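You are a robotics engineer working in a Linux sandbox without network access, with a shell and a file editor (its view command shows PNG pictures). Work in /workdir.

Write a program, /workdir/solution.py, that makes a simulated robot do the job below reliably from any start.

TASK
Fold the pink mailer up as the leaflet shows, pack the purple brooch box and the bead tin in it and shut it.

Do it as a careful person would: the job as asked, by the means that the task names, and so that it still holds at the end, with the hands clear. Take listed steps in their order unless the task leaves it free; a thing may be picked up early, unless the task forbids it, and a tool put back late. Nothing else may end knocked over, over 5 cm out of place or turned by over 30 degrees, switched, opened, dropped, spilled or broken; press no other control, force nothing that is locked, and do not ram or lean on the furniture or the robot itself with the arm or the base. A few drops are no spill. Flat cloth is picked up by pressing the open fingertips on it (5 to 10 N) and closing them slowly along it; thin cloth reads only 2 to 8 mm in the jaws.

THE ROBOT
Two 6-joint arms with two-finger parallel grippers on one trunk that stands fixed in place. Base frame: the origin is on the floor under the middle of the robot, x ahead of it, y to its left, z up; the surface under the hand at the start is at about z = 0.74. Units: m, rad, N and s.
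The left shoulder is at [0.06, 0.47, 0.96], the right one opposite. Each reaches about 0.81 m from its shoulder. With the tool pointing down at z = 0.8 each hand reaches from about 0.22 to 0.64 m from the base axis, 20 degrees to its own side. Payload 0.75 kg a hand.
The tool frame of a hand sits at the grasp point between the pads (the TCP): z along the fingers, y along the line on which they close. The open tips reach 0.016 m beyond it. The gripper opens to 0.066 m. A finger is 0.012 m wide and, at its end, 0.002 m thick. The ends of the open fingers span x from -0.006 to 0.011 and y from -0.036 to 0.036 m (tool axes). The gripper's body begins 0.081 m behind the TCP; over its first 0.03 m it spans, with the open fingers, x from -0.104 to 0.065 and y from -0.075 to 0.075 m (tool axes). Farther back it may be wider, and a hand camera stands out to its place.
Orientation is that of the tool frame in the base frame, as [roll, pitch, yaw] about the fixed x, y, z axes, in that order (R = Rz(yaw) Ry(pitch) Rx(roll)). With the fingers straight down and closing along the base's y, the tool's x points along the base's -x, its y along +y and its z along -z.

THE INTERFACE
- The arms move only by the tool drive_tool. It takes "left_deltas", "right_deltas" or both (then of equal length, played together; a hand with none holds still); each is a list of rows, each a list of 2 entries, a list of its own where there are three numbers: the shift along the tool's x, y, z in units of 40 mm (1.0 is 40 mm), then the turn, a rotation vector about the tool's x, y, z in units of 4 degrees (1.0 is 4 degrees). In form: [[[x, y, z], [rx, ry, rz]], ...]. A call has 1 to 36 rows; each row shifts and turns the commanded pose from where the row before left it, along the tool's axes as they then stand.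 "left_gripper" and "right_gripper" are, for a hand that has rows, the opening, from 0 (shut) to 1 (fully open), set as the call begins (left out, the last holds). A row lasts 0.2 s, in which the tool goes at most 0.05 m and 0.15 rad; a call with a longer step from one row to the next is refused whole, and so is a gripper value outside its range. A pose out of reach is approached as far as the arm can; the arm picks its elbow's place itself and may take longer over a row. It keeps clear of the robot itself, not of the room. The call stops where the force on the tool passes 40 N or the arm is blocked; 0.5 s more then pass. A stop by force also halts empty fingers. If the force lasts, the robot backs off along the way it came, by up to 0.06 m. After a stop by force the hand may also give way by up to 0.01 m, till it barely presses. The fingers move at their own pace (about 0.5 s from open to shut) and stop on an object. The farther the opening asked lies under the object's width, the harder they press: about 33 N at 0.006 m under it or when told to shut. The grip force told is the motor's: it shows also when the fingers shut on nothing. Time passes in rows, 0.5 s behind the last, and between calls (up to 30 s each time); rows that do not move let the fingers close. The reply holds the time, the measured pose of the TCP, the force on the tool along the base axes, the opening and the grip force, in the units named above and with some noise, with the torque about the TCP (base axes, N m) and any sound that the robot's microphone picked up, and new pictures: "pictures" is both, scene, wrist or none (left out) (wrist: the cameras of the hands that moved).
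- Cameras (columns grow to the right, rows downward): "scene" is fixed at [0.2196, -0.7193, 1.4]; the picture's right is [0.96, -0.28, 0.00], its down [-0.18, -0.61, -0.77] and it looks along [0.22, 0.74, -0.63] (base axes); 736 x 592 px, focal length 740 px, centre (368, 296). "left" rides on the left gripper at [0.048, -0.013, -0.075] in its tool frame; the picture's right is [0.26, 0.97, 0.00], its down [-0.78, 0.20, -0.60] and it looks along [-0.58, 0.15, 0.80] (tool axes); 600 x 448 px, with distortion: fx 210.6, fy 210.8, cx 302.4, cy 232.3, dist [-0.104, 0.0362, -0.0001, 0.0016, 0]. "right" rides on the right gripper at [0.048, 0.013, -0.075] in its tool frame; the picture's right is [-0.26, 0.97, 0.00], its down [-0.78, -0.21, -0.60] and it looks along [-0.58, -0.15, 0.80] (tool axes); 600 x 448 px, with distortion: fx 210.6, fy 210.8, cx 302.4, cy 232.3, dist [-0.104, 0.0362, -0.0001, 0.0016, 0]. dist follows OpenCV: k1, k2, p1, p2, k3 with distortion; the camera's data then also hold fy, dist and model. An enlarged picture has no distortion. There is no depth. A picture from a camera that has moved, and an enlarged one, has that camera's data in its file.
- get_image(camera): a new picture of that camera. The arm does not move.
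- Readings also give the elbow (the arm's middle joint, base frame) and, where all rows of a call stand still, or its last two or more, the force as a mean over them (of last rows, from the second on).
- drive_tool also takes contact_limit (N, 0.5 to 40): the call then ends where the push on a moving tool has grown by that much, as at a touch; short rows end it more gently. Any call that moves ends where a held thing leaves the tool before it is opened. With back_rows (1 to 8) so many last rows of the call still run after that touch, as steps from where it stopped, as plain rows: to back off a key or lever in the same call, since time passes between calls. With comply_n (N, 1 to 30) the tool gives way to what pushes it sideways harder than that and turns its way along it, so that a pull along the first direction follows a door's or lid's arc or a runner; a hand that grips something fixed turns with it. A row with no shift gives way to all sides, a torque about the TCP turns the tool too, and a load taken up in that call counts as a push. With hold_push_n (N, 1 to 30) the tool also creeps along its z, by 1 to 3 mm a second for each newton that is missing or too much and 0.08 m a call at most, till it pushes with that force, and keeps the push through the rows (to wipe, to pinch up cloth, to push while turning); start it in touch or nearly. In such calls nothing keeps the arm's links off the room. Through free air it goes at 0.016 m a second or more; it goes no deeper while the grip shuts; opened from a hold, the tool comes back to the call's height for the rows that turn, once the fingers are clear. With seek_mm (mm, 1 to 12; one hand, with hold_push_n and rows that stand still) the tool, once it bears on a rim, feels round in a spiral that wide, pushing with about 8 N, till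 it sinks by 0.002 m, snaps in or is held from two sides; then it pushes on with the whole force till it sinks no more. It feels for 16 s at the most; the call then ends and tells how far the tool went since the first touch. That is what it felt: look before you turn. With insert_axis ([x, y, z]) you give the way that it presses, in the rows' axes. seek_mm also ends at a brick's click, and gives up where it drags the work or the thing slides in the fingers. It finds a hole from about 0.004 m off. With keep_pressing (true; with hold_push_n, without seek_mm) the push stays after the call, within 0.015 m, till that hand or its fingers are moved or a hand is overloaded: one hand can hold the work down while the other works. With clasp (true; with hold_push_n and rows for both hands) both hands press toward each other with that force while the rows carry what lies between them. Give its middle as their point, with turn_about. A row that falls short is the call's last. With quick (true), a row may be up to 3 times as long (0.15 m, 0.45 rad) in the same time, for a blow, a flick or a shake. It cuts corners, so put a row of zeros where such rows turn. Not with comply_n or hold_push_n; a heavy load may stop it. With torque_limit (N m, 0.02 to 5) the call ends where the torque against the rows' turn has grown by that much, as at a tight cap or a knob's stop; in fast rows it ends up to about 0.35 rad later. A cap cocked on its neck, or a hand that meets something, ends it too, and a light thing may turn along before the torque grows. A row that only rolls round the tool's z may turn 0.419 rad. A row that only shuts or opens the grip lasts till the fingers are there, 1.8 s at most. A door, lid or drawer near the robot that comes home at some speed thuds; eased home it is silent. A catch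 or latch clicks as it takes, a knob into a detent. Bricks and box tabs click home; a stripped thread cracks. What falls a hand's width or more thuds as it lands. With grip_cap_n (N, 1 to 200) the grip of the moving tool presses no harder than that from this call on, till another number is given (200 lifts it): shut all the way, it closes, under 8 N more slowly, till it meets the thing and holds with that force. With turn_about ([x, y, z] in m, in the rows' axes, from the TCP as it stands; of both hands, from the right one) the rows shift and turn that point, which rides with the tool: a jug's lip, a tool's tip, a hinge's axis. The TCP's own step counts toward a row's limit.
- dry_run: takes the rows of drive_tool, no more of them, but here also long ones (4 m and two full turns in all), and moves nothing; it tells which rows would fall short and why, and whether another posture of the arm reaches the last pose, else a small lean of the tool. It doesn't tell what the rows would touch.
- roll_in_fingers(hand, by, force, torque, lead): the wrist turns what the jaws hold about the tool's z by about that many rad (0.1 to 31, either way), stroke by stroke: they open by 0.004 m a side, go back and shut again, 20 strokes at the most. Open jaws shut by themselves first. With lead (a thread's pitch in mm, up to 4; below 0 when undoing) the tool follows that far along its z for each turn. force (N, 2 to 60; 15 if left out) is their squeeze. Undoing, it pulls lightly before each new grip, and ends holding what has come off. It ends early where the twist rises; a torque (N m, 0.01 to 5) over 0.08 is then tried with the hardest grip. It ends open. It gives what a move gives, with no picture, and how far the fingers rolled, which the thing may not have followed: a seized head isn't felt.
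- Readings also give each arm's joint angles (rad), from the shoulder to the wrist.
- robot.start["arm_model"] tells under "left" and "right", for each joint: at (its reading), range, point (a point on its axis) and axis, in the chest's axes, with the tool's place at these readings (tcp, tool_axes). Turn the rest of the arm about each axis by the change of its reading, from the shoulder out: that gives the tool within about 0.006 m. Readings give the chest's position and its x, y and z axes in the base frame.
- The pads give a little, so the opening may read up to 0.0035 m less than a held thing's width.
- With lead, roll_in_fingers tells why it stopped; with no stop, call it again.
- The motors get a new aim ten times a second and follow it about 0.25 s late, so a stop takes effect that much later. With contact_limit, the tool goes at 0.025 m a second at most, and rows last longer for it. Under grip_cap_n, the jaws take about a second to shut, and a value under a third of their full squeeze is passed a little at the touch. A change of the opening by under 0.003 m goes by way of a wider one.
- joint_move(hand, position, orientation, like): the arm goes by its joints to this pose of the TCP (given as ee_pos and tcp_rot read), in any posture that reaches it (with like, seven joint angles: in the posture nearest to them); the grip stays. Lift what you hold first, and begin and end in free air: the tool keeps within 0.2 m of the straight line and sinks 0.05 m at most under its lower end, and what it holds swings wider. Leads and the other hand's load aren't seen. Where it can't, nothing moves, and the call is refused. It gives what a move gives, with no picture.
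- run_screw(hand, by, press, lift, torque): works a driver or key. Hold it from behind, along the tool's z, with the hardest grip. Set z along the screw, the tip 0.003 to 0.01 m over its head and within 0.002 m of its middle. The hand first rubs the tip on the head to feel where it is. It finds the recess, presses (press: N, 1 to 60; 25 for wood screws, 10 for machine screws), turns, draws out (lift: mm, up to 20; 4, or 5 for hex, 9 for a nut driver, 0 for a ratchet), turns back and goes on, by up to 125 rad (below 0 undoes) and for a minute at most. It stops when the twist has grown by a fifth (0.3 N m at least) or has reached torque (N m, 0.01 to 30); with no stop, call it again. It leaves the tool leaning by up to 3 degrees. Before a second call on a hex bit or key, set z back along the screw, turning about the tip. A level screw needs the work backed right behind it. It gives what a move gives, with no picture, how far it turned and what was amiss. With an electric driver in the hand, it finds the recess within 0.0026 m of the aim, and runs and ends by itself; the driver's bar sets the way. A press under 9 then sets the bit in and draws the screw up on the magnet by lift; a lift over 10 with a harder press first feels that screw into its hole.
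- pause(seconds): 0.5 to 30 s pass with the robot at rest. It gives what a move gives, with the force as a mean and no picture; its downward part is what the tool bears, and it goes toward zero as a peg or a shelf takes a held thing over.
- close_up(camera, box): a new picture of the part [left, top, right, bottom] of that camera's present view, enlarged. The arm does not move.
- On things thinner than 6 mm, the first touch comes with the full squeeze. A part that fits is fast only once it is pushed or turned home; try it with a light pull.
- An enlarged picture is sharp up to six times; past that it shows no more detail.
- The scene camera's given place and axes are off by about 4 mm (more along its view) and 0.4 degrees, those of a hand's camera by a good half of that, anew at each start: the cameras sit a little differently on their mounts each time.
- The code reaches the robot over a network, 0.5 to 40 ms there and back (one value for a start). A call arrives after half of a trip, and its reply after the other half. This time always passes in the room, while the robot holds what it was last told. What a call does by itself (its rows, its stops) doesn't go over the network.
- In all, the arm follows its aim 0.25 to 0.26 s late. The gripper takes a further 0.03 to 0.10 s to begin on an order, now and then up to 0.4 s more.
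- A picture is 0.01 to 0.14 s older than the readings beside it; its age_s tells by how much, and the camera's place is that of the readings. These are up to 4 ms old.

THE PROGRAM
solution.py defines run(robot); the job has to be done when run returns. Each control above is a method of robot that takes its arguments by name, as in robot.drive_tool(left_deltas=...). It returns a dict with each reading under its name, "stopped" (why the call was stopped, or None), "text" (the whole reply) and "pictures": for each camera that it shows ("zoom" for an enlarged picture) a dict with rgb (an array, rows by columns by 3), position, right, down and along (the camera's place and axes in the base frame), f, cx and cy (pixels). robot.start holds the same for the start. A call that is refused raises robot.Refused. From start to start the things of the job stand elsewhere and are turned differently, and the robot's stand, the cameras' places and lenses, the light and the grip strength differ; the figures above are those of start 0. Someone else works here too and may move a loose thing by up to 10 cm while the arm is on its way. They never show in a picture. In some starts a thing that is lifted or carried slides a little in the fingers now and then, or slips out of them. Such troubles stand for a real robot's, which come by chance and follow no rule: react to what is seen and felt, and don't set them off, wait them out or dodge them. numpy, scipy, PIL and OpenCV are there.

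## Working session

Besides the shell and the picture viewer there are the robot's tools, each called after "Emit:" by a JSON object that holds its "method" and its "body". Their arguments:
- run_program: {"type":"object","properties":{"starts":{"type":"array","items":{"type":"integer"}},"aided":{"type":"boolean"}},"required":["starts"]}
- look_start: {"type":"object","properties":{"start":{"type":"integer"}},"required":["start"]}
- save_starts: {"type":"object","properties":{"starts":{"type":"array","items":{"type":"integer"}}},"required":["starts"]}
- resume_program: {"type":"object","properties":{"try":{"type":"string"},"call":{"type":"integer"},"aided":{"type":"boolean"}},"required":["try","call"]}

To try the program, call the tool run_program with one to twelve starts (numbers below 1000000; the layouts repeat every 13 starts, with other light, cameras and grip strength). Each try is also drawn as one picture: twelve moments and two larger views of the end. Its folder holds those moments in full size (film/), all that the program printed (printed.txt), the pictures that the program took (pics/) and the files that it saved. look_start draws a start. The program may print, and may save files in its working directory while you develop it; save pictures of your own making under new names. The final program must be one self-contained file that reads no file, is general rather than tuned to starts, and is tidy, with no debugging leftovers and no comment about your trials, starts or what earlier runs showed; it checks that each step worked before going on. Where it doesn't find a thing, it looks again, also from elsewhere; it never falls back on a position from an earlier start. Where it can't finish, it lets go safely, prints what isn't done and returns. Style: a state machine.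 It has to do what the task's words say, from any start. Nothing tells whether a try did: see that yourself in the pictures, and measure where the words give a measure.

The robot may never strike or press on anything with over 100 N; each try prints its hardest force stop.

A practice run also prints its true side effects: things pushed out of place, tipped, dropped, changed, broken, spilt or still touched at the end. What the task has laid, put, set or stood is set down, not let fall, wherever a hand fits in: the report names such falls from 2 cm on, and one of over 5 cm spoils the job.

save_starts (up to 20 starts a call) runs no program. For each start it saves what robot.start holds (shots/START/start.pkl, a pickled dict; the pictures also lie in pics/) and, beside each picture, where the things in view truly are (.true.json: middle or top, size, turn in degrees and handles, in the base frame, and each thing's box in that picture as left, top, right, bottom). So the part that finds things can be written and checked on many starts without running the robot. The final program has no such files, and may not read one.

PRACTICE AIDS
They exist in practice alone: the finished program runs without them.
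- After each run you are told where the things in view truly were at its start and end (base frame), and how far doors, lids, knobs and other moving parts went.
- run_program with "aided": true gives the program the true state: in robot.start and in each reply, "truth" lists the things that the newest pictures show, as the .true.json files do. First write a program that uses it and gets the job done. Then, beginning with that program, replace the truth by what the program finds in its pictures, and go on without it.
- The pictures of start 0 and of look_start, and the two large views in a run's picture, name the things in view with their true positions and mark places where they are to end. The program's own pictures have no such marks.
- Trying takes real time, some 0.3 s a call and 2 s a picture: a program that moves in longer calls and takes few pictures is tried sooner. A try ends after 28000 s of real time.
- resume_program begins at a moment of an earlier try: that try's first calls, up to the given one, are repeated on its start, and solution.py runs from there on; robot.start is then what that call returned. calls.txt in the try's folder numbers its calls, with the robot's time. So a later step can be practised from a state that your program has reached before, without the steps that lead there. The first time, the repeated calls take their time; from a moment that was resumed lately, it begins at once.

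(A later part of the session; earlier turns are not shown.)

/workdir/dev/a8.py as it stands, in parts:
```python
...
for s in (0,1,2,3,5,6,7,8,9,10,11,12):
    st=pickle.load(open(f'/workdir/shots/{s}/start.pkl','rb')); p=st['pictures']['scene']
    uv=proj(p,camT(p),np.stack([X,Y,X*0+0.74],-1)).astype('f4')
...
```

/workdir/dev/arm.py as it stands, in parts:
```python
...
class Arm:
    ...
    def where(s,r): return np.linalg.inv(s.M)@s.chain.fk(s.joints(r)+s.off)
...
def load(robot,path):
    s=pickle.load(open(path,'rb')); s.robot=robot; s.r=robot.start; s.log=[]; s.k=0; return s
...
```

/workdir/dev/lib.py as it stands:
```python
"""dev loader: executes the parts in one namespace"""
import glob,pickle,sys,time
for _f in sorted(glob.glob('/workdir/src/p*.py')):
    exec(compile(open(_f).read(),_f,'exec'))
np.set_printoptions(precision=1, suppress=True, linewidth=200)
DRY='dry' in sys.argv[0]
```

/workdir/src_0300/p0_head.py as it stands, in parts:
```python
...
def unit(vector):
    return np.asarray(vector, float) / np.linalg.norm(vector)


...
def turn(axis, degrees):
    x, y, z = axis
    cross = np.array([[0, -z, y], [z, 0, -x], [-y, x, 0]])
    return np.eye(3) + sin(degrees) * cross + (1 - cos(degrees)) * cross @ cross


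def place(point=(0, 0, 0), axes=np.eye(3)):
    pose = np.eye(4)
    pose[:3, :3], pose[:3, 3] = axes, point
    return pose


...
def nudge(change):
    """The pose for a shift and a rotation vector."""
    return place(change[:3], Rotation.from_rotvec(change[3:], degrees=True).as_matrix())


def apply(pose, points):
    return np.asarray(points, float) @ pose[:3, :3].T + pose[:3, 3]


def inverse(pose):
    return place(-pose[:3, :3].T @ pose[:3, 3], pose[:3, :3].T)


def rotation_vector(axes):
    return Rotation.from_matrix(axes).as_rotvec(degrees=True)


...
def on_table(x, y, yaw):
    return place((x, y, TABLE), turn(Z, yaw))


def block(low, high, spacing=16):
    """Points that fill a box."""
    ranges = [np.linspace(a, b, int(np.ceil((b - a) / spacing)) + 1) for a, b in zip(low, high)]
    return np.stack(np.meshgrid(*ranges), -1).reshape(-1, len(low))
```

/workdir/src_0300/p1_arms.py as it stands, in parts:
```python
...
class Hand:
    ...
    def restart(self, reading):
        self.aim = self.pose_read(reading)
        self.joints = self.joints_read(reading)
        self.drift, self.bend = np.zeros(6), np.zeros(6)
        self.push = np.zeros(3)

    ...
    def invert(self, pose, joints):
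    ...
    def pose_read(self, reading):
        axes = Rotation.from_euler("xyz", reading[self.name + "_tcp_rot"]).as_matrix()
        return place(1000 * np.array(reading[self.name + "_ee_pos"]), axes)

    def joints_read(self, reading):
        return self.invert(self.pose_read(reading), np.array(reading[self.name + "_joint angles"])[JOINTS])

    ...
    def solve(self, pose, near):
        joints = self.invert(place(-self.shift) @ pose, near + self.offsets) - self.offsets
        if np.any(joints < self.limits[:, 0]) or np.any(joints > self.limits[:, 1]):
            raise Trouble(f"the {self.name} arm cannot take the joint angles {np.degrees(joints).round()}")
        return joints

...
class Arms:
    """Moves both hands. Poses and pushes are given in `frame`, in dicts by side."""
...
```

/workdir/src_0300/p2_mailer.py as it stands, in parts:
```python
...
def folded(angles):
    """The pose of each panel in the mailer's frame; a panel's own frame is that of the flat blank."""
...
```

Emit:
{"method": "run_program", "body": {"starts": [1,3,8,12], "aided": true}}

```text
start 1: the program ran to its end; ended at 61 s after 16 calls; force stops 0; side effects: none; picture: runs/054_start1/film.png
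truly, at the start (base frame, m): pink mailer middle [0.315, 0.084, 0.741], turned -72.0 degrees; purple brooch box middle [0.475, 0.369, 0.749], turned -166.0 degrees; pink mailer inside top [0.319, 0.085, 0.743], turned -72.0 degrees; bead tin middle [0.326, -0.308, 0.748], turned -28.0 degrees; pink mailer left back ear middle [0.365, 0.228, 0.741], turned to 0.0 degrees (shut 90.0, open 0.0); pink mailer left outer wall middle [0.276, 0.207, 0.741], turned to 0.0 degrees (shut 90.0, open 0.0); pink mailer left wall top middle [0.266, 0.239, 0.741], turned to 0.0 degrees (shut 90.0, open 0.0); pink mailer left lid wing middle [0.457, 0.243, 0.741], turned to 0.0 degrees (shut 90.0, open 0.0); pink mailer back wall middle [0.403, 0.111, 0.741], turned to -0.0 degrees (shut 90.0, open 0.0); pink mailer left inner wall middle [0.256, 0.271, 0.741], turned to 0.0 degrees (shut 90.0, open 0.0); pink mailer right wall top middle [0.364, -0.072, 0.741], turned to 0.0 degrees (shut 90.0, open 0.0); pink mailer right inner wall middle [0.374, -0.103, 0.741], turned to 0.0 degrees (shut 90.0, open 0.0); pink mailer lid middle [0.489, 0.139, 0.741], turned to -0.0 degrees (shut 90.0, open 0.0); pink mailer right outer wall middle [0.354, -0.039, 0.741], turned to 0.0 degrees (shut 90.0, open 0.0); pink mailer right front ear middle [0.266, -0.06, 0.741], turned to -0.0 degrees (shut 90.0, open 0.0); pink mailer left front ear middle [0.192, 0.173, 0.741], turned to -0.0 degrees (shut 90.0, open 0.0)
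truly, at the end (base frame, m): pink mailer middle [0.315, 0.084, 0.741], turned -72.0 degrees; purple brooch box middle [0.475, 0.369, 0.749], turned -166.0 degrees; pink mailer inside top [0.319, 0.085, 0.743], turned -72.0 degrees; bead tin middle [0.326, -0.308, 0.748], turned -28.0 degrees; pink mailer left inner wall middle [0.256, 0.271, 0.741], turned to 0.0 degrees (shut 90.0, open 0.0); pink mailer left wall top middle [0.266, 0.239, 0.741], turned to 0.0 degrees (shut 90.0, open 0.0); pink mailer left back ear middle [0.365, 0.228, 0.741], turned to 0.0 degrees (shut 90.0, open 0.0); pink mailer left outer wall middle [0.276, 0.207, 0.741], turned to 0.0 degrees (shut 90.0, open 0.0); pink mailer right inner wall middle [0.374, -0.103, 0.741], turned to 0.0 degrees (shut 90.0, open 0.0); pink mailer left lid wing middle [0.457, 0.243, 0.741], turned to 0.0 degrees (shut 90.0, open 0.0); pink mailer right wall top middle [0.364, -0.072, 0.741], turned to 0.0 degrees (shut 90.0, open 0.0); pink mailer right front ear middle [0.266, -0.06, 0.741], turned to -0.0 degrees (shut 90.0, open 0.0); pink mailer left front ear middle [0.192, 0.173, 0.741], turned to -0.0 degrees (shut 90.0, open 0.0); pink mailer right outer wall middle [0.354, -0.039, 0.741], turned to 0.0 degrees (shut 90.0, open 0.0); pink mailer back wall middle [0.403, 0.111, 0.741], turned to -0.0 degrees (shut 90.0, open 0.0); pink mailer lid middle [0.489, 0.139, 0.741], turned to -0.0 degrees (shut 90.0, open 0.0)
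truly, parts that move: pink mailer left back ear turns from 90 (shut) to 0 (open) degrees: 0 at the start, 0 to 0 on the way, 0 at the end; pink mailer left outer wall turns from 90 (shut) to 0 (open) degrees: 0 at the start, 0 to 0 on the way, 0 at the end; pink mailer left wall top turns from 90 (shut) to 0 (open) degrees: 0 at the start, 0 to 0 on the way, 0 at the end; pink mailer left lid wing turns from 90 (shut) to 0 (open) degrees: 0 at the start, 0 to 0 on the way, 0 at the end; pink mailer back wall turns from 90 (shut) to 0 (open) degrees: -0 at the start, -0 to -0 on the way, -0 at the end; pink mailer left inner wall turns from 90 (shut) to 0 (open) degrees: 0 at the start, 0 to 0 on the way, 0 at the end; pink mailer right wall top turns from 90 (shut) to 0 (open) degrees: 0 at the start, 0 to 0 on the way, 0 at the end; pink mailer right inner wall turns from 90 (shut) to 0 (open) degrees: 0 at the start, 0 to 0 on the way, 0 at the end
{'position': array([-0. ,  0.2,  2.1]), 'right': array([-0.4, -0.9,  0. ]), 'down': array([-0.9,  0.4, -0.3]), 'along': array([ 0.3, -0.1, -0.9]), 'f': 1995.2, 'cx': 412.2, 'cy': 237.1, 'age_s': 0.04, 'rgb': (592, 736, 3)}
{'position': array([0.4, 0.4, 1. ]), 'right': array([ 0.3, -1. ,  0.2]), 'down': array([-0.8, -0.1,  0.6]), 'along': array([-0.6, -0.3, -0.8]), 'f': 573.3, 'cx': 308.8, 'cy': 534.8, 'age_s': 0.039, 'rgb': (447, 600, 3)}
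wall 03:08:21 03:09:50

start 3: the program ran to its end; ended at 61 s after 16 calls; force stops 0; side effects: none; picture: runs/054_start3/film.png
truly, at the start (base frame, m): pink mailer middle [0.298, 0.054, 0.741], turned -85.0 degrees; purple brooch box middle [0.242, 0.352, 0.749], turned -39.0 degrees; pink mailer inside top [0.302, 0.055, 0.743], turned -85.0 degrees; bead tin middle [0.284, -0.28, 0.748], turned 73.0 degrees; pink mailer left back ear middle [0.378, 0.184, 0.741], turned to 0.0 degrees (shut 90.0, open 0.0); pink mailer right outer wall middle [0.31, -0.074, 0.741], turned to 0.0 degrees (shut 90.0, open 0.0); pink mailer right wall top middle [0.313, -0.108, 0.741], turned to 0.0 degrees (shut 90.0, open 0.0); pink mailer left outer wall middle [0.287, 0.183, 0.741], turned to 0.0 degrees (shut 90.0, open 0.0); pink mailer right back ear middle [0.4, -0.06, 0.741], turned to 0.0 degrees (shut 90.0, open 0.0); pink mailer left wall top middle [0.284, 0.216, 0.741], turned to 0.0 degrees (shut 90.0, open 0.0); pink mailer right inner wall middle [0.316, -0.141, 0.741], turned to 0.0 degrees (shut 90.0, open 0.0); pink mailer left lid wing middle [0.471, 0.18, 0.741], turned to 0.0 degrees (shut 90.0, open 0.0); pink mailer left inner wall middle [0.281, 0.25, 0.741], turned to 0.0 degrees (shut 90.0, open 0.0); pink mailer back wall middle [0.39, 0.062, 0.741], turned to -0.0 degrees (shut 90.0, open 0.0); pink mailer right front ear middle [0.219, -0.076, 0.741], turned to -0.0 degrees (shut 90.0, open 0.0); pink mailer lid middle [0.48, 0.071, 0.741], turned to -0.0 degrees (shut 90.0, open 0.0)
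truly, at the end (base frame, m): pink mailer middle [0.298, 0.054, 0.741], turned -85.0 degrees; purple brooch box middle [0.242, 0.352, 0.749], turned -39.0 degrees; pink mailer inside top [0.302, 0.055, 0.743], turned -85.0 degrees; bead tin middle [0.284, -0.28, 0.748], turned 73.0 degrees; pink mailer left inner wall middle [0.281, 0.25, 0.741], turned to 0.0 degrees (shut 90.0, open 0.0); pink mailer left wall top middle [0.284, 0.216, 0.741], turned to 0.0 degrees (shut 90.0, open 0.0); pink mailer right inner wall middle [0.316, -0.141, 0.741], turned to 0.0 degrees (shut 90.0, open 0.0); pink mailer left outer wall middle [0.287, 0.183, 0.741], turned to 0.0 degrees (shut 90.0, open 0.0); pink mailer right wall top middle [0.313, -0.108, 0.741], turned to 0.0 degrees (shut 90.0, open 0.0); pink mailer left back ear middle [0.378, 0.184, 0.741], turned to 0.0 degrees (shut 90.0, open 0.0); pink mailer left front ear middle [0.197, 0.168, 0.741], turned to -0.0 degrees (shut 90.0, open 0.0); pink mailer right outer wall middle [0.31, -0.074, 0.741], turned to 0.0 degrees (shut 90.0, open 0.0); pink mailer right front ear middle [0.219, -0.076, 0.741], turned to -0.0 degrees (shut 90.0, open 0.0); pink mailer left lid wing middle [0.471, 0.18, 0.741], turned to 0.0 degrees (shut 90.0, open 0.0); pink mailer right back ear middle [0.4, -0.06, 0.741], turned to 0.0 degrees (shut 90.0, open 0.0); pink mailer back wall middle [0.39, 0.062, 0.741], turned to -0.0 degrees (shut 90.0, open 0.0)
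truly, parts that move: pink mailer left back ear turns from 90 (shut) to 0 (open) degrees: 0 at the start, 0 to 0 on the way, 0 at the end; pink mailer right outer wall turns from 90 (shut) to 0 (open) degrees: 0 at the start, 0 to 0 on the way, 0 at the end; pink mailer right wall top turns from 90 (shut) to 0 (open) degrees: 0 at the start, 0 to 0 on the way, 0 at the end; pink mailer left outer wall turns from 90 (shut) to 0 (open) degrees: 0 at the start, 0 to 0 on the way, 0 at the end; pink mailer right back ear turns from 90 (shut) to 0 (open) degrees: 0 at the start, 0 to 0 on the way, 0 at the end; pink mailer left wall top turns from 90 (shut) to 0 (open) degrees: 0 at the start, 0 to 0 on the way, 0 at the end; pink mailer right inner wall turns from 90 (shut) to 0 (open) degrees: 0 at the start, 0 to 0 on the way, 0 at the end; pink mailer left lid wing turns from 90 (shut) to 0 (open) degrees: 0 at the start, 0 to 0 on the way, 0 at the end
{'position': array([-0.3, -0.8,  2.3]), 'right': array([ 0.8, -0.6,  0. ]), 'down': array([-0.5, -0.7, -0.6]), 'along': array([ 0.3,  0.5, -0.8]), 'f': 1995.2, 'cx': 412.2, 'cy': 237.1, 'age_s': 0.053, 'rgb': (592, 736, 3)}
{'position': array([0.3, 0.4, 1. ]), 'right': array([ 0.2, -1. ,  0.2]), 'down': array([-0.8, -0.1,  0.6]), 'along': array([-0.6, -0.3, -0.8]), 'f': 573.3, 'cx': 308.8, 'cy': 534.8, 'age_s': 0.024, 'rgb': (447, 600, 3)}
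wall 03:08:21 03:09:52

start 8: the program crashed; ended at 49 s after 11 calls; force stops 0; side effects: none; picture: runs/054_start8/film.png
truly, at the start (base frame, m): pink mailer middle [0.348, 0.129, 0.741], turned -94.0 degrees; purple brooch box middle [0.313, 0.414, 0.749], turned -3.0 degrees; pink mailer inside top [0.352, 0.128, 0.743], turned -94.0 degrees; bead tin middle [0.401, -0.297, 0.748], turned 77.0 degrees; pink mailer right wall top middle [0.337, -0.034, 0.741], turned to 0.0 degrees (shut 90.0, open 0.0); pink mailer right outer wall middle [0.339, 0.0, 0.741], turned to 0.0 degrees (shut 90.0, open 0.0); pink mailer right inner wall middle [0.335, -0.067, 0.741], turned to 0.0 degrees (shut 90.0, open 0.0); pink mailer left back ear middle [0.446, 0.245, 0.741], turned to 0.0 degrees (shut 90.0, open 0.0); pink mailer right back ear middle [0.43, 0.001, 0.741], turned to 0.0 degrees (shut 90.0, open 0.0); pink mailer left inner wall middle [0.36, 0.324, 0.741], turned to 0.0 degrees (shut 90.0, open 0.0); pink mailer left wall top middle [0.358, 0.291, 0.741], turned to 0.0 degrees (shut 90.0, open 0.0); pink mailer right front ear middle [0.249, 0.012, 0.741], turned to -0.0 degrees (shut 90.0, open 0.0); pink mailer left lid wing middle [0.538, 0.226, 0.741], turned to 0.0 degrees (shut 90.0, open 0.0); pink mailer left outer wall middle [0.356, 0.257, 0.741], turned to 0.0 degrees (shut 90.0, open 0.0); pink mailer back wall middle [0.44, 0.123, 0.741], turned to -0.0 degrees (shut 90.0, open 0.0); pink mailer right lid wing middle [0.524, 0.007, 0.741], turned to 0.0 degrees (shut 90.0, open 0.0)
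truly, at the end (base frame, m): pink mailer middle [0.348, 0.129, 0.741], turned -94.0 degrees; purple brooch box middle [0.313, 0.414, 0.749], turned -3.0 degrees; pink mailer inside top [0.352, 0.128, 0.743], turned -94.0 degrees; bead tin middle [0.401, -0.297, 0.748], turned 77.0 degrees; pink mailer left outer wall middle [0.356, 0.257, 0.741], turned to 0.0 degrees (shut 90.0, open 0.0); pink mailer left back ear middle [0.446, 0.245, 0.741], turned to 0.0 degrees (shut 90.0, open 0.0); pink mailer right inner wall middle [0.335, -0.067, 0.741], turned to 0.0 degrees (shut 90.0, open 0.0); pink mailer right wall top middle [0.337, -0.034, 0.741], turned to 0.0 degrees (shut 90.0, open 0.0); pink mailer left wall top middle [0.358, 0.291, 0.741], turned to 0.0 degrees (shut 90.0, open 0.0); pink mailer right outer wall middle [0.339, 0.0, 0.741], turned to 0.0 degrees (shut 90.0, open 0.0); pink mailer right back ear middle [0.43, 0.001, 0.741], turned to 0.0 degrees (shut 90.0, open 0.0); pink mailer left inner wall middle [0.36, 0.324, 0.741], turned to 0.0 degrees (shut 90.0, open 0.0); pink mailer back wall middle [0.44, 0.123, 0.741], turned to -0.0 degrees (shut 90.0, open 0.0); pink mailer left front ear middle [0.265, 0.257, 0.741], turned to -0.0 degrees (shut 90.0, open 0.0); pink mailer left lid wing middle [0.538, 0.226, 0.741], turned to 0.0 degrees (shut 90.0, open 0.0); pink mailer right front ear middle [0.249, 0.012, 0.741], turned to -0.0 degrees (shut 90.0, open 0.0)
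truly, parts that move: pink mailer right wall top turns from 90 (shut) to 0 (open) degrees: 0 at the start, 0 to 0 on the way, 0 at the end; pink mailer right outer wall turns from 90 (shut) to 0 (open) degrees: 0 at the start, 0 to 0 on the way, 0 at the end; pink mailer right inner wall turns from 90 (shut) to 0 (open) degrees: 0 at the start, 0 to 0 on the way, 0 at the end; pink mailer left back ear turns from 90 (shut) to 0 (open) degrees: 0 at the start, 0 to 0 on the way, 0 at the end; pink mailer right back ear turns from 90 (shut) to 0 (open) degrees: 0 at the start, 0 to 0 on the way, 0 at the end; pink mailer left inner wall turns from 90 (shut) to 0 (open) degrees: 0 at the start, 0 to 0 on the way, 0 at the end; pink mailer left wall top turns from 90 (shut) to 0 (open) degrees: 0 at the start, 0 to 0 on the way, 0 at the end; pink mailer right front ear turns from 90 (shut) to 0 (open) degrees: -0 at the start, -0 to -0 on the way, -0 at the end
2 the right hand cannot reach its place
7 the right hand cannot reach its place
Traceback (most recent call last):
  File "solution.py", line 21, in run
    j.travel({s:at((s*330,0,200),tool(leaning(s,10),V)) for s in SIDES},stay=2,**({} if DRY else dict(pictures='both'))); log.append(a.reading)
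    ~~~~~~~~^^^^^^^^^^^^^^^^^^^^^^^^^^^^^^^^^^^^^^^^^^^^^^^^^^^^^^^^^^^^^^^^^^^^^^^^^^^^^^^^^^^^^^^^^^^^^^^^^^^^^^^^^^^^
  File "/workdir/src/p5_moves.py", line 28, in travel
    self.arms.travel(poses, np.vstack(card), **options)
    ~~~~~~~~~~~~~~~~^^^^^^^^^^^^^^^^^^^^^^^^^^^^^^^^^^^
  File "/workdir/src/p1_arms.py", line 193, in travel
    for track in hand.routes(self.frame @ pose, [self.frame[:3, :3] @ way * size for size in (50, 110)
                 ~~~~~~~~~~~^^^^^^^^^^^^^^^^^^^^^^^^^^^^^^^^^^^^^^^^^^^^^^^^^^^^^^^^^^^^^^^^^^^^^^^^^^
  File "/workdir/src/p1_arms.py", line 113, in routes
    start, end = self.joints, self.posture(pose)
                              ~~~~~~~~~~~~^^^^^^
  File "/workdir/src/p1_arms.py", line 98, in posture
    return self.solve(pose, wrap(joints, 2 * np.pi))
           ~~~~~~~~~~^^^^^^^^^^^^^^^^^^^^^^^^^^^^^^^
  File "/workdir/src/p1_arms.py", line 90, in solve
    raise Trouble(f"the {self.name} arm cannot take the joint angles {np.degrees(joints).round()}")
lib.Trouble: the left arm cannot take the joint angles [   5.  -10.  122.   11.   67. -179.]

start 12: the program ran to its end; ended at 61 s after 16 calls; force stops 0; side effects: none; picture: runs/054_start12/film.png
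truly, at the start (base frame, m): pink mailer middle [0.317, 0.098, 0.741], turned -75.0 degrees; purple brooch box middle [0.361, 0.31, 0.749], turned 14.0 degrees; pink mailer inside top [0.321, 0.099, 0.743], turned -75.0 degrees; bead tin middle [0.461, -0.243, 0.748], turned -111.0 degrees; pink mailer left back ear middle [0.373, 0.24, 0.741], turned to 0.0 degrees (shut 90.0, open 0.0); pink mailer left outer wall middle [0.284, 0.223, 0.741], turned to 0.0 degrees (shut 90.0, open 0.0); pink mailer back wall middle [0.406, 0.122, 0.741], turned to -0.0 degrees (shut 90.0, open 0.0); pink mailer left wall top middle [0.275, 0.255, 0.741], turned to 0.0 degrees (shut 90.0, open 0.0); pink mailer left lid wing middle [0.466, 0.252, 0.741], turned to 0.0 degrees (shut 90.0, open 0.0); pink mailer left inner wall middle [0.266, 0.287, 0.741], turned to 0.0 degrees (shut 90.0, open 0.0); pink mailer right front ear middle [0.262, -0.044, 0.741], turned to -0.0 degrees (shut 90.0, open 0.0); pink mailer lid middle [0.494, 0.146, 0.741], turned to -0.0 degrees (shut 90.0, open 0.0); pink mailer left front ear middle [0.198, 0.192, 0.741], turned to -0.0 degrees (shut 90.0, open 0.0); pink mailer right outer wall middle [0.351, -0.027, 0.741], turned to 0.0 degrees (shut 90.0, open 0.0); pink mailer right wall top middle [0.36, -0.059, 0.741], turned to 0.0 degrees (shut 90.0, open 0.0); pink mailer right inner wall middle [0.369, -0.091, 0.741], turned to 0.0 degrees (shut 90.0, open 0.0)
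truly, at the end (base frame, m): pink mailer middle [0.317, 0.098, 0.741], turned -75.0 degrees; purple brooch box middle [0.361, 0.31, 0.749], turned 14.0 degrees; pink mailer inside top [0.321, 0.099, 0.743], turned -75.0 degrees; bead tin middle [0.461, -0.243, 0.748], turned -111.0 degrees; pink mailer left inner wall middle [0.266, 0.287, 0.741], turned to 0.0 degrees (shut 90.0, open 0.0); pink mailer left wall top middle [0.275, 0.255, 0.741], turned to 0.0 degrees (shut 90.0, open 0.0); pink mailer left back ear middle [0.373, 0.24, 0.741], turned to 0.0 degrees (shut 90.0, open 0.0); pink mailer left outer wall middle [0.284, 0.223, 0.741], turned to 0.0 degrees (shut 90.0, open 0.0); pink mailer right inner wall middle [0.369, -0.091, 0.741], turned to 0.0 degrees (shut 90.0, open 0.0); pink mailer left lid wing middle [0.466, 0.252, 0.741], turned to 0.0 degrees (shut 90.0, open 0.0); pink mailer right wall top middle [0.36, -0.059, 0.741], turned to 0.0 degrees (shut 90.0, open 0.0); pink mailer right front ear middle [0.262, -0.044, 0.741], turned to -0.0 degrees (shut 90.0, open 0.0); pink mailer left front ear middle [0.198, 0.192, 0.741], turned to -0.0 degrees (shut 90.0, open 0.0); pink mailer right outer wall middle [0.351, -0.027, 0.741], turned to 0.0 degrees (shut 90.0, open 0.0); pink mailer back wall middle [0.406, 0.122, 0.741], turned to -0.0 degrees (shut 90.0, open 0.0); pink mailer right back ear middle [0.437, 0.004, 0.741], turned to 0.0 degrees (shut 90.0, open 0.0)
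truly, parts that move: pink mailer left back ear turns from 90 (shut) to 0 (open) degrees: 0 at the start, 0 to 0 on the way, 0 at the end; pink mailer left outer wall turns from 90 (shut) to 0 (open) degrees: 0 at the start, 0 to 0 on the way, 0 at the end; pink mailer back wall turns from 90 (shut) to 0 (open) degrees: -0 at the start, -0 to -0 on the way, -0 at the end; pink mailer left wall top turns from 90 (shut) to 0 (open) degrees: 0 at the start, 0 to 0 on the way, 0 at the end; pink mailer left lid wing turns from 90 (shut) to 0 (open) degrees: 0 at the start, 0 to 0 on the way, 0 at the end; pink mailer left inner wall turns from 90 (shut) to 0 (open) degrees: 0 at the start, 0 to 0 on the way, 0 at the end; pink mailer right front ear turns from 90 (shut) to 0 (open) degrees: -0 at the start, -0 to -0 on the way, -0 at the end; pink mailer lid turns from 90 (shut) to 0 (open) degrees: -0 at the start, -0 to -0 on the way, -0 at the end
{'position': array([ 0.4, -0.6,  1.5]), 'right': array([ 1. , -0.1,  0. ]), 'down': array([-0.1, -0.7, -0.7]), 'along': array([ 0.1,  0.7, -0.7]), 'f': 1660.2, 'cx': 412.2, 'cy': 237.1, 'age_s': 0.093, 'rgb': (592, 736, 3)}
{'position': array([0.4, 0.4, 1. ]), 'right': array([ 0.3, -1. ,  0.2]), 'down': array([-0.8, -0.1,  0.6]), 'along': array([-0.6, -0.3, -0.8]), 'f': 573.3, 'cx': 308.8, 'cy': 534.8, 'age_s': 0.071, 'rgb': (447, 600, 3)}
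wall 03:08:21 03:09:51
```

```bash
ls /workdir/runs | tail -5
```

```text
053_start11
054_start1
054_start12
054_start3
054_start8
```

```bash
cd /workdir; python3 - <<'E'
import pickle,cv2,numpy as np
st,log=pickle.load(open('runs/054_start12/log.pkl','rb'))
ims=[cv2.resize(r['pictures']['left']['rgb'][...,::-1],(400,299)) for r in log[:12]]
st,log=pickle.load(open('runs/054_start3/log.pkl','rb'))
ims+=[cv2.resize(p['rgb'][...,::-1],(400,299)) for p in (log[11]['pictures']['scene'],log[12]['pictures']['zoom'],log[0]['pictures']['right'],log[5]['pictures']['right'])]
cv2.imwrite('v/a.png',np.vstack([np.hstack(ims[i:i+4]) for i in range(0,16,4)]))
E
```

```text
(no output)
```

View /workdir/v/a.png

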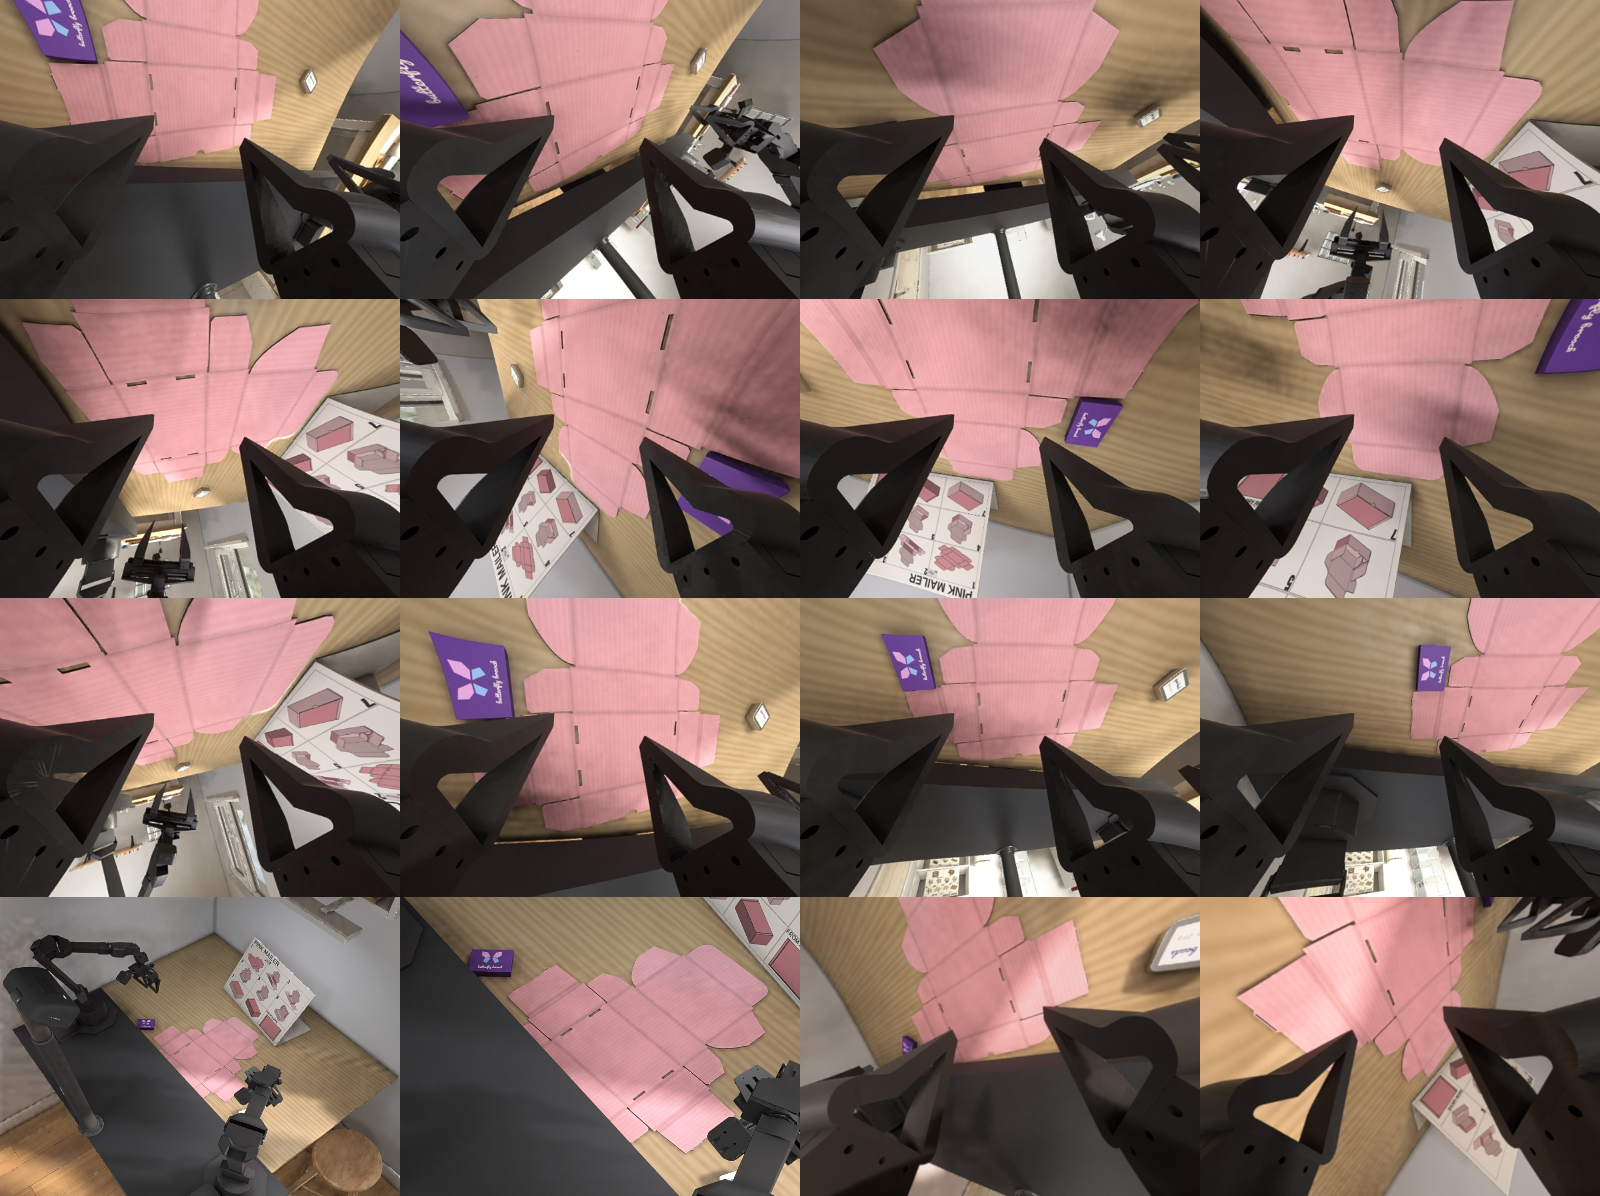

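```bash
cd /workdir/dev; cat > b3.py <<'E'
from lib import *
import json
def proj(p,X):
    C=place(1000*np.array(p['position']),np.c_[p['right'],p['down'],p['along']]); d=apply(inverse(C),X); z=np.maximum(d[:,2],1); x,y=d[:,0]/z,d[:,1]/z
    if 'dist' in p:
        k1,k2=p['dist'][:2]; r=x*x+y*y; g=1+r*(k1+r*k2); x,y=x*g,y*g
    return np.c_[p['cx']+p['f']*x,p['cy']+p['f']*y]
def samp(p,X):
    uv=proj(p,X).astype(int); H,W=p['rgb'].shape[:2]; ok=(uv>=0).all(1)&(uv[:,0]<W)&(uv[:,1]<H); c=p['rgb'][uv[ok,1],uv[ok,0]].astype(float)
    return c[c.max(1)>85]
np.set_printoptions(precision=2)
for s in range(13):
    st=pickle.load(open(f'/workdir/shots/{s}/start.pkl','rb')); T={t['name']:t for t in json.load(open(f'/workdir/shots/{s}/pics/000_scene.true.json'))['things']}
    m=T['pink mailer']; M=on_table(*np.array(m['centre'][:2])*1000,m['yaw']); o=f'{s:2d}'
    for c in('scene','left','right'):
        p=st['pictures'][c]
        a=samp(p,apply(M,np.vstack([FILLING[k] for k in('floor','back','lid',('outer',1),('outer',-1))])))
        b=samp(p,np.c_[block((220,-420),(520,-330),8),np.full(len(block((220,-420),(520,-330),8)),740)] if c!='left' else np.c_[block((250,420),(520,480),8),np.full(len(block((250,420),(520,480),8)),740)])
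        f=lambda a: np.median(np.log((a[:,[0,2]]+4)/(a[:,[1]]+4)),0) if len(a) else np.zeros(2)
        g=p['rgb'].reshape(-1,3).astype(float); d=g[(g.max(1)<70)&(g.min(1)>15)]
        o+=f' | {c[0]} pink {f(a)} {np.median(a[:,0]) if len(a) else 0:3.0f} sat{(a.max(1)>253).mean() if len(a) else 0:.1f} wood {f(b)} dark {f(d)} {np.percentile(d.max(1),50):.0f}'
    print(o.replace('[ ','[').replace('  ',' '))
E
python3 b3.py
```

```text
 0 | s pink [0.29 0.02] 215 sat0.0 wood [0.11 -0.25] dark [0. 0.] 46 | l pink [0.2 0.02] 255 sat0.8 wood [0.14 -0.25] dark [0.04 -0.02] 45 | r pink [0.28 0.04] 198 sat0.0 wood [0.12 -0.26] dark [0.03 -0.02] 35
 1 | s pink [0.28 0.08] 226 sat0.0 wood [0.12 -0.21] dark [-0.01 0.04] 62 | l pink [0.28 0.09] 211 sat0.0 wood [0.13 -0.21] dark [0.06 0. ] 32 | r pink [0.26 0.11] 213 sat0.0 wood [0.1 -0.19] dark [0.03 0.05] 32
 2 | s pink [0.31 0.06] 215 sat0.0 wood [0.12 -0.15] dark [0.  0.05] 54 | l pink [0.31 0.06] 214 sat0.0 wood [0.13 -0.23] dark [0.07 0. ] 28 | r pink [0.31 0.08] 214 sat0.0 wood [0.15 -0.21] dark [0.08 0.03] 29
 3 | s pink [0.34 0.03] 176 sat0.0 wood [0.15 -0.23] dark [0.02 0.02] 51 | l pink [0.34 0.01] 185 sat0.0 wood [0.15 -0.28] dark [0.09 -0.08] 27 | r pink [0.39 -0.01] 199 sat0.0 wood [0.21 -0.31] dark [0.16 -0.11] 29
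 4 | s pink [0.34 0.02] 183 sat0.0 wood [0.19 -0.27] dark [0.07 -0.03] 51 | l pink [0.31 0.03] 241 sat0.0 wood [0.18 -0.28] dark [0.11 -0.06] 35 | r pink [0.32 0.03] 198 sat0.0 wood [0.18 -0.28] dark [0.11 -0.08] 29
 5 | s pink [0.31 0.03] 192 sat0.0 wood [0.13 -0.22] dark [0.02 -0.02] 47 | l pink [0.23 0.08] 239 sat0.1 wood [0.08 -0.22] dark [-0.02 0. ] 40 | r pink [0.24 0.08] 150 sat0.0 wood [0.06 -0.21] dark [0. 0.] 22
 6 | s pink [0.28 0.05] 199 sat0.0 wood [0.1 -0.22] dark [0.  0.02] 32 | l pink [0.32 0.05] 238 sat0.0 wood [0.18 -0.24] dark [0.09 0. ] 29 | r pink [0.29 0.04] 225 sat0.0 wood [0.14 -0.25] dark [0.06 -0.04] 33
 7 | s pink [0.31 0.01] 242 sat0.2 wood [0.09 -0.24] dark [0.02 -0.02] 50 | l pink [0.29 -0.02] 254 sat0.5 wood [0.14 -0.3 ] dark [0.08 -0.1 ] 38 | r pink [0. 0.]  0 sat0.0 wood [0.03 -0.22] dark [0.  -0.05] 39
 8 | s pink [0.34 0.01] 171 sat0.0 wood [0.14 -0.27] dark [0.02 -0.02] 43 | l pink [0.34 -0.01] 183 sat0.0 wood [0.12 -0.27] dark [0.04 -0.06] 32 | r pink [0.33 0. ] 187 sat0.0 wood [0.14 -0.3 ] dark [0.03 -0.07] 34
 9 | s pink [0.23 0.12] 221 sat0.0 wood [0.06 -0.12] dark [-0.05 0.09] 53 | l pink [0.23 0.09] 252 sat0.4 wood [0.11 -0.2 ] dark [0.04 0.03] 38 | r pink [0.25 0.08] 206 sat0.0 wood [0.09 -0.16] dark [0.03 0. ] 33
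10 | s pink [0.31 0.03] 213 sat0.0 wood [0.19 -0.3 ] dark [0.06 -0.03] 55 | l pink [0.27 0.09] 214 sat0.0 wood [0.12 -0.21] dark [0.03 0. ] 40 | r pink [0.28 0.06] 204 sat0.0 wood [0.16 -0.27] dark [0.07 -0.03] 39
11 | s pink [0.31 0.03] 208 sat0.0 wood [0.14 -0.23] dark [0. 0.] 42 | l pink [0.28 0.05] 197 sat0.0 wood [0.1 -0.23] dark [0. 0.] 26 | r pink [0.3 0.06] 205 sat0.0 wood [0.14 -0.25] dark [0.06 0. ] 29
12 | s pink [0.33 0.04] 184 sat0.0 wood [0.16 -0.23] dark [0.03 0. ] 39 | l pink [0.34 0.01] 213 sat0.0 wood [0.17 -0.28] dark [0.1 -0.07] 30 | r pink [0.35 0.01] 213 sat0.0 wood [0.18 -0.29] dark [0.1 -0.06] 33
```

```bash
cd /workdir; cat > src/p3_sight.py <<'E'
# ---------------------------------------------------------------- pictures

def ramp(value, low, high):
    return np.clip((value - low) / (high - low), 0, 1)


def pose_told(picture):
    return place(1000 * np.array(picture["position"]), np.c_[picture["right"], picture["down"], picture["along"]])


class Camera:
    """A camera's mount, on a hand or in the room, and how far it truly sits from there."""

    def __init__(self, name, start, hand=None):
        self.name, self.hand, self.error = name, hand, np.zeros(6)
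        self.mount = pose_told(start["pictures"][name])
        if hand:
            self.mount = inverse(hand.pose_read(start)) @ self.mount


class View:
    """A picture, with a vote by colour for each pixel: 1 for a thing, -1 against it, 0 where it may be hidden."""

    def __init__(self, camera, picture):
        self.camera, hand = camera, camera.hand
        self.joints = hand and hand.invert(pose_told(picture) @ inverse(camera.mount), hand.joints)
        self.focus = np.array([picture["f"], picture.get("fy", picture["f"])])
        self.centre = np.array([picture["cx"], picture["cy"]]) - 0.5
        self.distortion = np.array(picture.get("dist", np.zeros(5)), float)
        rgb = cv2.GaussianBlur(picture["rgb"].astype(np.float32), (0, 0), 0.6)
        red, green, blue = np.log(rgb + 8).transpose(2, 0, 1)
        self.size, self.shade, self.pinkness = np.array(red.shape[::-1]), green, red + blue - 2 * green
        bright, purple = rgb.max(2), ramp(blue - red, 0.05, 0.15) * ramp(self.pinkness, 0.3, 0.5)
        glare = ramp(green, np.log(225), np.log(255))
        pink = ramp(self.pinkness + 0.13 * glare, 0.1, 0.2) * ramp(bright, 65, 95) * (1 - purple)
        wood = ramp(green - blue, 0.08, 0.14) * ramp(bright, 50, 70) * (1 - pink)
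        pale = ramp(bright, 110, 140) * (1 - pink) * (1 - wood) * (1 - purple)
        purple *= ramp(bright, 35, 55)
        self.votes = {"mailer": pink - wood - pale * (1 - glare), "brooch box": purple - wood - 0.5 * pink,
                      "bead tin": pale - wood - pink - purple}

    def pose(self):
        carrier = self.camera.hand.pose(self.joints) if self.camera.hand else np.eye(4)
        return carrier @ self.camera.mount @ nudge(self.camera.error)

    def project(self, points):
        """Pixels of points in the base frame; what lies behind the camera comes out far off the picture."""
        local = apply(inverse(self.pose()), points)
        depth = np.maximum(local[..., 2], 0.3 * np.abs(local[..., :2]).max(-1) + 1)
        x, y = local[..., 0] / depth, local[..., 1] / depth
        k1, k2, p1, p2, k3 = self.distortion
        square = x * x + y * y
        gain = 1 + square * (k1 + square * (k2 + square * k3)) + 2 * (p1 * y + p2 * x)
        return np.stack([x * gain + p2 * square, y * gain + p1 * square], -1) * self.focus + self.centre

    def rays(self, pixels):
        """The directions of pixels in the base frame, scaled to a depth of 1."""
        flat = cv2.undistortPoints(((pixels - self.centre) / self.focus)[:, None], np.eye(3), self.distortion)[:, 0]
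        return np.c_[flat, np.ones(len(flat))] @ self.pose()[:3, :3].T

    def vote(self, thing, points):
        return sample(self.votes[thing], self.project(points))


def sample(image, pixels):
    return cv2.remap(image, pixels.astype(np.float32), None, cv2.INTER_LINEAR)


# ---------------------------------------------------------------- fitting the mailer to pictures

def stencil(outline):
    """A mask of a panel with a pixel to the millimetre, and the place of its first pixel."""
    corner = np.floor(np.min(outline, 0)) - 2
    mask = np.zeros(np.int32(np.max(outline, 0) - corner + 3)[::-1], np.uint8)
    return cv2.fillPoly(mask, [np.int32(16 * (outline - corner))], 1, shift=4) > 0, corner


def rim(outline, spacing=6):
    """Points along a panel's edges, each with the edge's direction, anticlockwise."""
    outline = np.array(outline, np.float32)
    outline = outline if cv2.contourArea(outline, True) > 0 else outline[::-1]
    points = []
    for start, end in zip(outline, np.roll(outline, -1, 0)):
        count = int(np.linalg.norm(end - start) / spacing)
        points += [np.r_[start + (end - start) * (k + 0.5) / count, 0, unit(end - start), 0] for k in range(count)]
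    return np.array(points)


STENCILS = {name: stencil(outline) for name, (_, _, _, outline) in PANELS.items()}
RIMS = {name: rim(outline) for name, (_, _, _, outline) in PANELS.items()}


def cast(eye, rays, name, pose):
    """The depth at which each ray meets a panel's near face, infinite where it misses."""
    mask, corner = STENCILS[name]
    eye, (along_u, along_v, along_z) = apply(inverse(pose), eye), np.float32(pose[:3, :3].T) @ rays
    depth = np.float32(CARD * (eye[2] > 0) - eye[2]) / (along_z + np.float32(1e-7))
    column = np.clip(depth * along_u + np.float32(eye[0] - corner[0] + 0.5), 0, mask.shape[1] - 1).astype(np.int32)
    line = np.clip(depth * along_v + np.float32(eye[1] - corner[1] + 0.5), 0, mask.shape[0] - 1).astype(np.int32)
    return np.where(mask[line, column] & (depth > 0), depth, np.float32(np.inf))


def standing(frame, angles):
    return {name: frame @ pose for name, pose in folded(angles).items()}


class Outline:
    """The mailer's edges against what lies behind it, found in one view within `reach` pixels of where expected."""

    def __init__(self, view, poses, reach):
        eye = view.pose()[:3, 3]
        self.view = view
        self.points = {name: RIMS[name][:, :3] + Z * CARD * (apply(inverse(pose), eye)[2] > 0)
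                       for name, pose in poses.items()}
        points = self.placed(poses)
        ways = np.vstack([RIMS[name][:, 3:] @ pose[:3, :3].T for name, pose in poses.items()])
        outward = np.vstack([np.cross(RIMS[name][:, 3:], Z) @ pose[:3, :3].T for name, pose in poses.items()])
        pixels = view.project(points)
        normals = (view.project(points + ways) - pixels)[:, ::-1] * (1, -1)
        spread = np.sum(normals * (view.project(points + outward) - pixels), 1) / (np.sum(normals ** 2, 1) + 1e-9)
        normals *= (np.sign(spread) / (np.linalg.norm(normals, axis=1) + 1e-9))[:, None]

        def covered(offset):
            rays = np.float32(view.rays(np.clip(pixels + offset * normals, 0, view.size)).T)
            return np.any([cast(eye, rays, name, pose) < np.inf for name, pose in poses.items()], 0)

        free = ~covered(1.5) & ~covered(5) & covered(-3) & np.all((pixels > 4) & (pixels < view.size - 5), 1)
        steps = np.arange(-reach - 4, reach + 4.1, 0.5)
        lines = pixels[:, None] + steps[:, None] * normals[:, None]
        votes, each = sample(view.votes["mailer"], lines), np.arange(len(pixels))
        slope = -gaussian_filter1d(sample(np.clip(view.pinkness, -0.15, 0.4), lines), 1.5, axis=1, order=1)
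        best = 8 + np.argmax((slope * (np.roll(votes, 6, 1) > 0.3))[:, 8:-8], 1)
        before, peak, after = (slope[each, best + k] for k in (-1, 0, 1))
        offset = steps[best] + 0.25 * np.clip((before - after) / np.minimum(before - 2 * peak + after, -1e-9), -2, 2)
        self.found = free & (votes[each, best - 6] > 0.3) & (votes[each, best + 8] < -0.3)
        self.expected = np.sum(free & (np.abs(votes[:, [4, -5]]).min(1) > 0.3))
        self.edges, self.normals = (pixels + offset[:, None] * normals)[self.found], normals[self.found]

    def placed(self, poses):
        return np.vstack([apply(pose, self.points[name]) for name, pose in poses.items()])

    def misses(self, poses):
        return np.sum((self.view.project(self.placed(poses)[self.found]) - self.edges) * self.normals, 1)


def fit_outlines(views, model, spreads, reaches):
    """Fits changes, each expected within its spread, so that the panels that model(changes) gives lie on the
    edges seen. Gives the changes and, for each view, the share of the edges that agree."""
    changes, prior = np.zeros(len(spreads)), np.diag(np.power(spreads, -2.0))

    def misses(changes):
        poses = model(changes)
        return np.concatenate([outline.misses(poses) for outline in outlines])

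    for reach in reaches:
        poses = model(changes)
        outlines = [Outline(view, poses, reach) for view in views]
        now, step = misses(changes), 0 * changes
        slopes = np.transpose([(misses(changes + small) - now) / 0.05 for small in 0.05 * np.eye(len(changes))])
        for scale in np.geomspace(reach, max(0.7, reach / 6), 8):
            weighted = slopes.T / (4 * scale ** 2 + 4 * (now + slopes @ step) ** 2)
            step = -np.linalg.solve(weighted @ slopes + prior, weighted @ now + prior @ changes)
        changes = changes + step
    poses = model(changes)
    return changes, [np.sum(np.abs(outline.misses(poses)) < 2) / (outline.expected + 5) for outline in outlines]


def moved(frame, change):
    return frame @ place((change[0], change[1], 0), turn(Z, change[2]))


def search_place(views, frame, angles, distance, swing, step=10):
    """The place near `frame` at which most of the mailer's panels would be seen pink."""
    points = np.vstack([apply(pose, FILLING[name]) for name, pose in folded(angles).items()])[::9]
    shifts = block((-distance, -distance, 0), (distance, distance, 0), step)
    best, most = frame, -np.inf
    for yaw in block([-swing], [swing], step / 2.5)[:, 0]:
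        trials = apply(frame, shifts[:, None] + points @ turn(Z, yaw).T)
        scores = sum(view.vote("mailer", trials).sum(1) for view in views)
        if scores.max() > most:
            best, most = moved(frame, (*shifts[scores.argmax(), :2], yaw)), scores.max()
    return best


def calibrate(cameras, views, frame):
    """Fits the arms' joint offsets, the cameras' mounts and the blank's place to views of the flat blank."""
    hands = [camera.hand for camera in cameras if camera.hand]

    def model(changes):
        for camera, error in zip(cameras, changes[3:21].reshape(3, 6)):
            camera.error = error
        for hand, errors in zip(hands, changes[21:].reshape(2, 9)):
            hand.offsets, hand.shift = np.radians(errors[:6]), errors[6:]
        return standing(moved(frame, changes), {})

    spreads = [[20, 20, 5]] + [[2.5] * 3 + [0.25] * 3 if camera.hand else [4, 4, 6, 0.4, 0.4, 0.4] for camera in cameras]
    spreads += [[0.6, 0.6, 1, 2, 2, 2, 2, 2, 1]] * 2
    changes, shares = fit_outlines(views, model, np.concatenate(spreads), (30, 22, 15, 10, 6, 4, 3))
    return moved(frame, changes), shares
E
cat > dev/b4.py <<'E'
from lib import *
class R: pass
def load(s,run='054'):
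    st,log=pickle.load(open(f'/workdir/runs/{run}_start{s}/log.pkl','rb')); r=R(); r.start=st; a=Arms(r)
    cams=[Camera('scene',st)]+[Camera(h.name,st,h) for h in a.hands.values()]; Vs=[]
    for x in log[:13]:
        for c in cams[1:]:
            if c.name in x['pictures']: c.hand.joints=c.hand.joints_read(x); Vs.append(View(c,x['pictures'][c.name]))
    Vs.append(View(cams[0],log[12]['pictures']['zoom']))
    for h in a.hands.values(): h.restart(st)
    S=[View(c,st['pictures'][c.name]) for c in cams]
    m=[t for t in st['truth'] if t['name']=='pink mailer'][0]
    return a,cams,Vs,S,m
def xyz(F): return np.r_[F[:2,3],np.degrees(np.arctan2(F[1,0],F[0,0]))]
if __name__=='__main__':
  np.set_printoptions(precision=2)
  for s in(1,3,12):
    a,cams,Vs,S,m=load(s); t=time.time()
    F=search_place(S,on_table(330,70,-90),{},160,60,20); print(s,m['centre'],m['yaw'],xyz(F),end=' '); F=search_place(S,F,{},20,8,5); print(xyz(F),time.time()-t)
    t=time.time(); F,sh=calibrate(cams,Vs,F); print(xyz(F),time.time()-t,np.array(sh))
    for c in cams: print(c.name,c.error,*((np.degrees(c.hand.offsets),c.hand.shift) if c.hand else ()))
    # free pose of each view
    D=[]
    for v in Vs[:-1]:
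        e0=v.camera.error.copy(); P0=v.pose()
        def model(x): v.camera.error=e0+x; return standing(F,{})
        x,sh=fit_outlines([v],model,[5,5,5,1,1,1],(5,3,3)); P1=v.pose(); v.camera.error=e0
        tip=apply(inverse(v.camera.mount@nudge(e0)),TIP); D.append(np.r_[apply(P1,tip)-apply(P0,tip),rotation_vector(P1[:3,:3]@P0[:3,:3].T),sh])
    D=np.array(D); print('L',D[::2].std(0),'\nR',D[1::2].std(0),np.abs(D).max(0))
E
cd dev; python3 b4.py
```

```text
1 [0.315, 0.084, 0.741] -72.0 [310.  90. -70.] [313.42  80.6  -70.  ] 0.3608272075653076
[315.54  82.49 -72.75] 3.912684679031372 [0.92 0.97 0.92 0.84 0.99 0.96 0.95 0.92 0.91 0.95 0.9  0.91 0.89 0.88 0.86 0.86 0.92 0.88 0.97 0.95 0.96 0.95 0.95 0.94 0.81]
scene [-1.5  -1.86 13.43  0.07  0.21  0.13]
left [ 4.52 -1.1   1.15 -0.03  0.13  0.08] [ 0.85  0.01 -0.23 -1.47 -0.35 -1.31] [-1.9   0.45 -1.43]
right [-0.89  1.75 -0.1  -0.06 -0.06 -0.02] [-0.39 -0.04 -0.02  0.7   1.2   0.59] [ 0.85 -0.44  0.04]
L [0.31 0.63 0.4  0.08 0.1  0.1  0.04] 
R [0.83 1.05 0.91 0.11 0.08 0.08 0.04] [1.95 2.45 1.86 0.24 0.21 0.21 0.99]
3 [0.298, 0.054, 0.741] -85.0 [290.  70. -86.] [293.94  85.31 -90.  ] 0.36332178115844727
[308.69  48.08 -85.76] 3.820873260498047 [0.91 0.98 0.89 0.87 0.9  0.92 0.93 0.89 0.87 0.9  0.89 0.86 0.9  0.92 0.77 0.71 0.88 0.86 0.86 0.92 0.95 0.94 0.98 0.77 0.87]
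scene [ 0.26 -0.37  4.47 -0.11  0.12  1.09]
left [-0.86 -2.02 -0.68 -0.17  0.06 -0.01] [-0.38  0.17 -0.22  4.25 -4.48  3.09] [-1.63  0.24 -0.74]
right [2.63 1.48 3.76 0.37 0.03 0.06] [-0.45  0.26 -0.18 -2.05  0.33  2.84] [ 1.19 -0.12 -0.45]
L [0.61 1.05 0.86 0.19 0.17 0.1  0.04] 
R [0.63 1.37 1.26 0.14 0.11 0.06 0.03] [2.   4.1  2.76 0.52 0.54 0.2  1.02]
12 [0.317, 0.098, 0.741] -75.0 [310.  90. -78.] [314.89  91.04 -74.  ] 0.3703269958496094
[325.96  99.26 -74.78] 3.928903579711914 [0.9  0.98 0.89 0.82 0.98 0.92 0.93 0.85 0.9  0.91 0.9  0.88 0.9  0.9  0.84 0.72 0.92 0.77 0.96 0.94 0.98 0.95 0.83 0.98 0.81]
scene [ 0.61 -3.01  7.71  0.23  0.14 -0.04]
left [ 1.66 -2.5   2.09  0.05  0.19  0.1 ] [ 0.29  0.19 -0.33 -1.89 -1.76  1.38] [ 0.16 -2.85 -1.03]
right [-0.08 -1.17  0.83  0.2   0.    0.02] [ 0.16  0.37 -0.65 -0.31 -2.26  0.84] [-0.54  1.64 -0.17]
L [0.51 0.91 0.64 0.11 0.05 0.1  0.04] 
R [0.94 1.08 1.12 0.17 0.17 0.1  0.07] [1.7  3.1  2.57 0.31 0.31 0.22 1.04]
```

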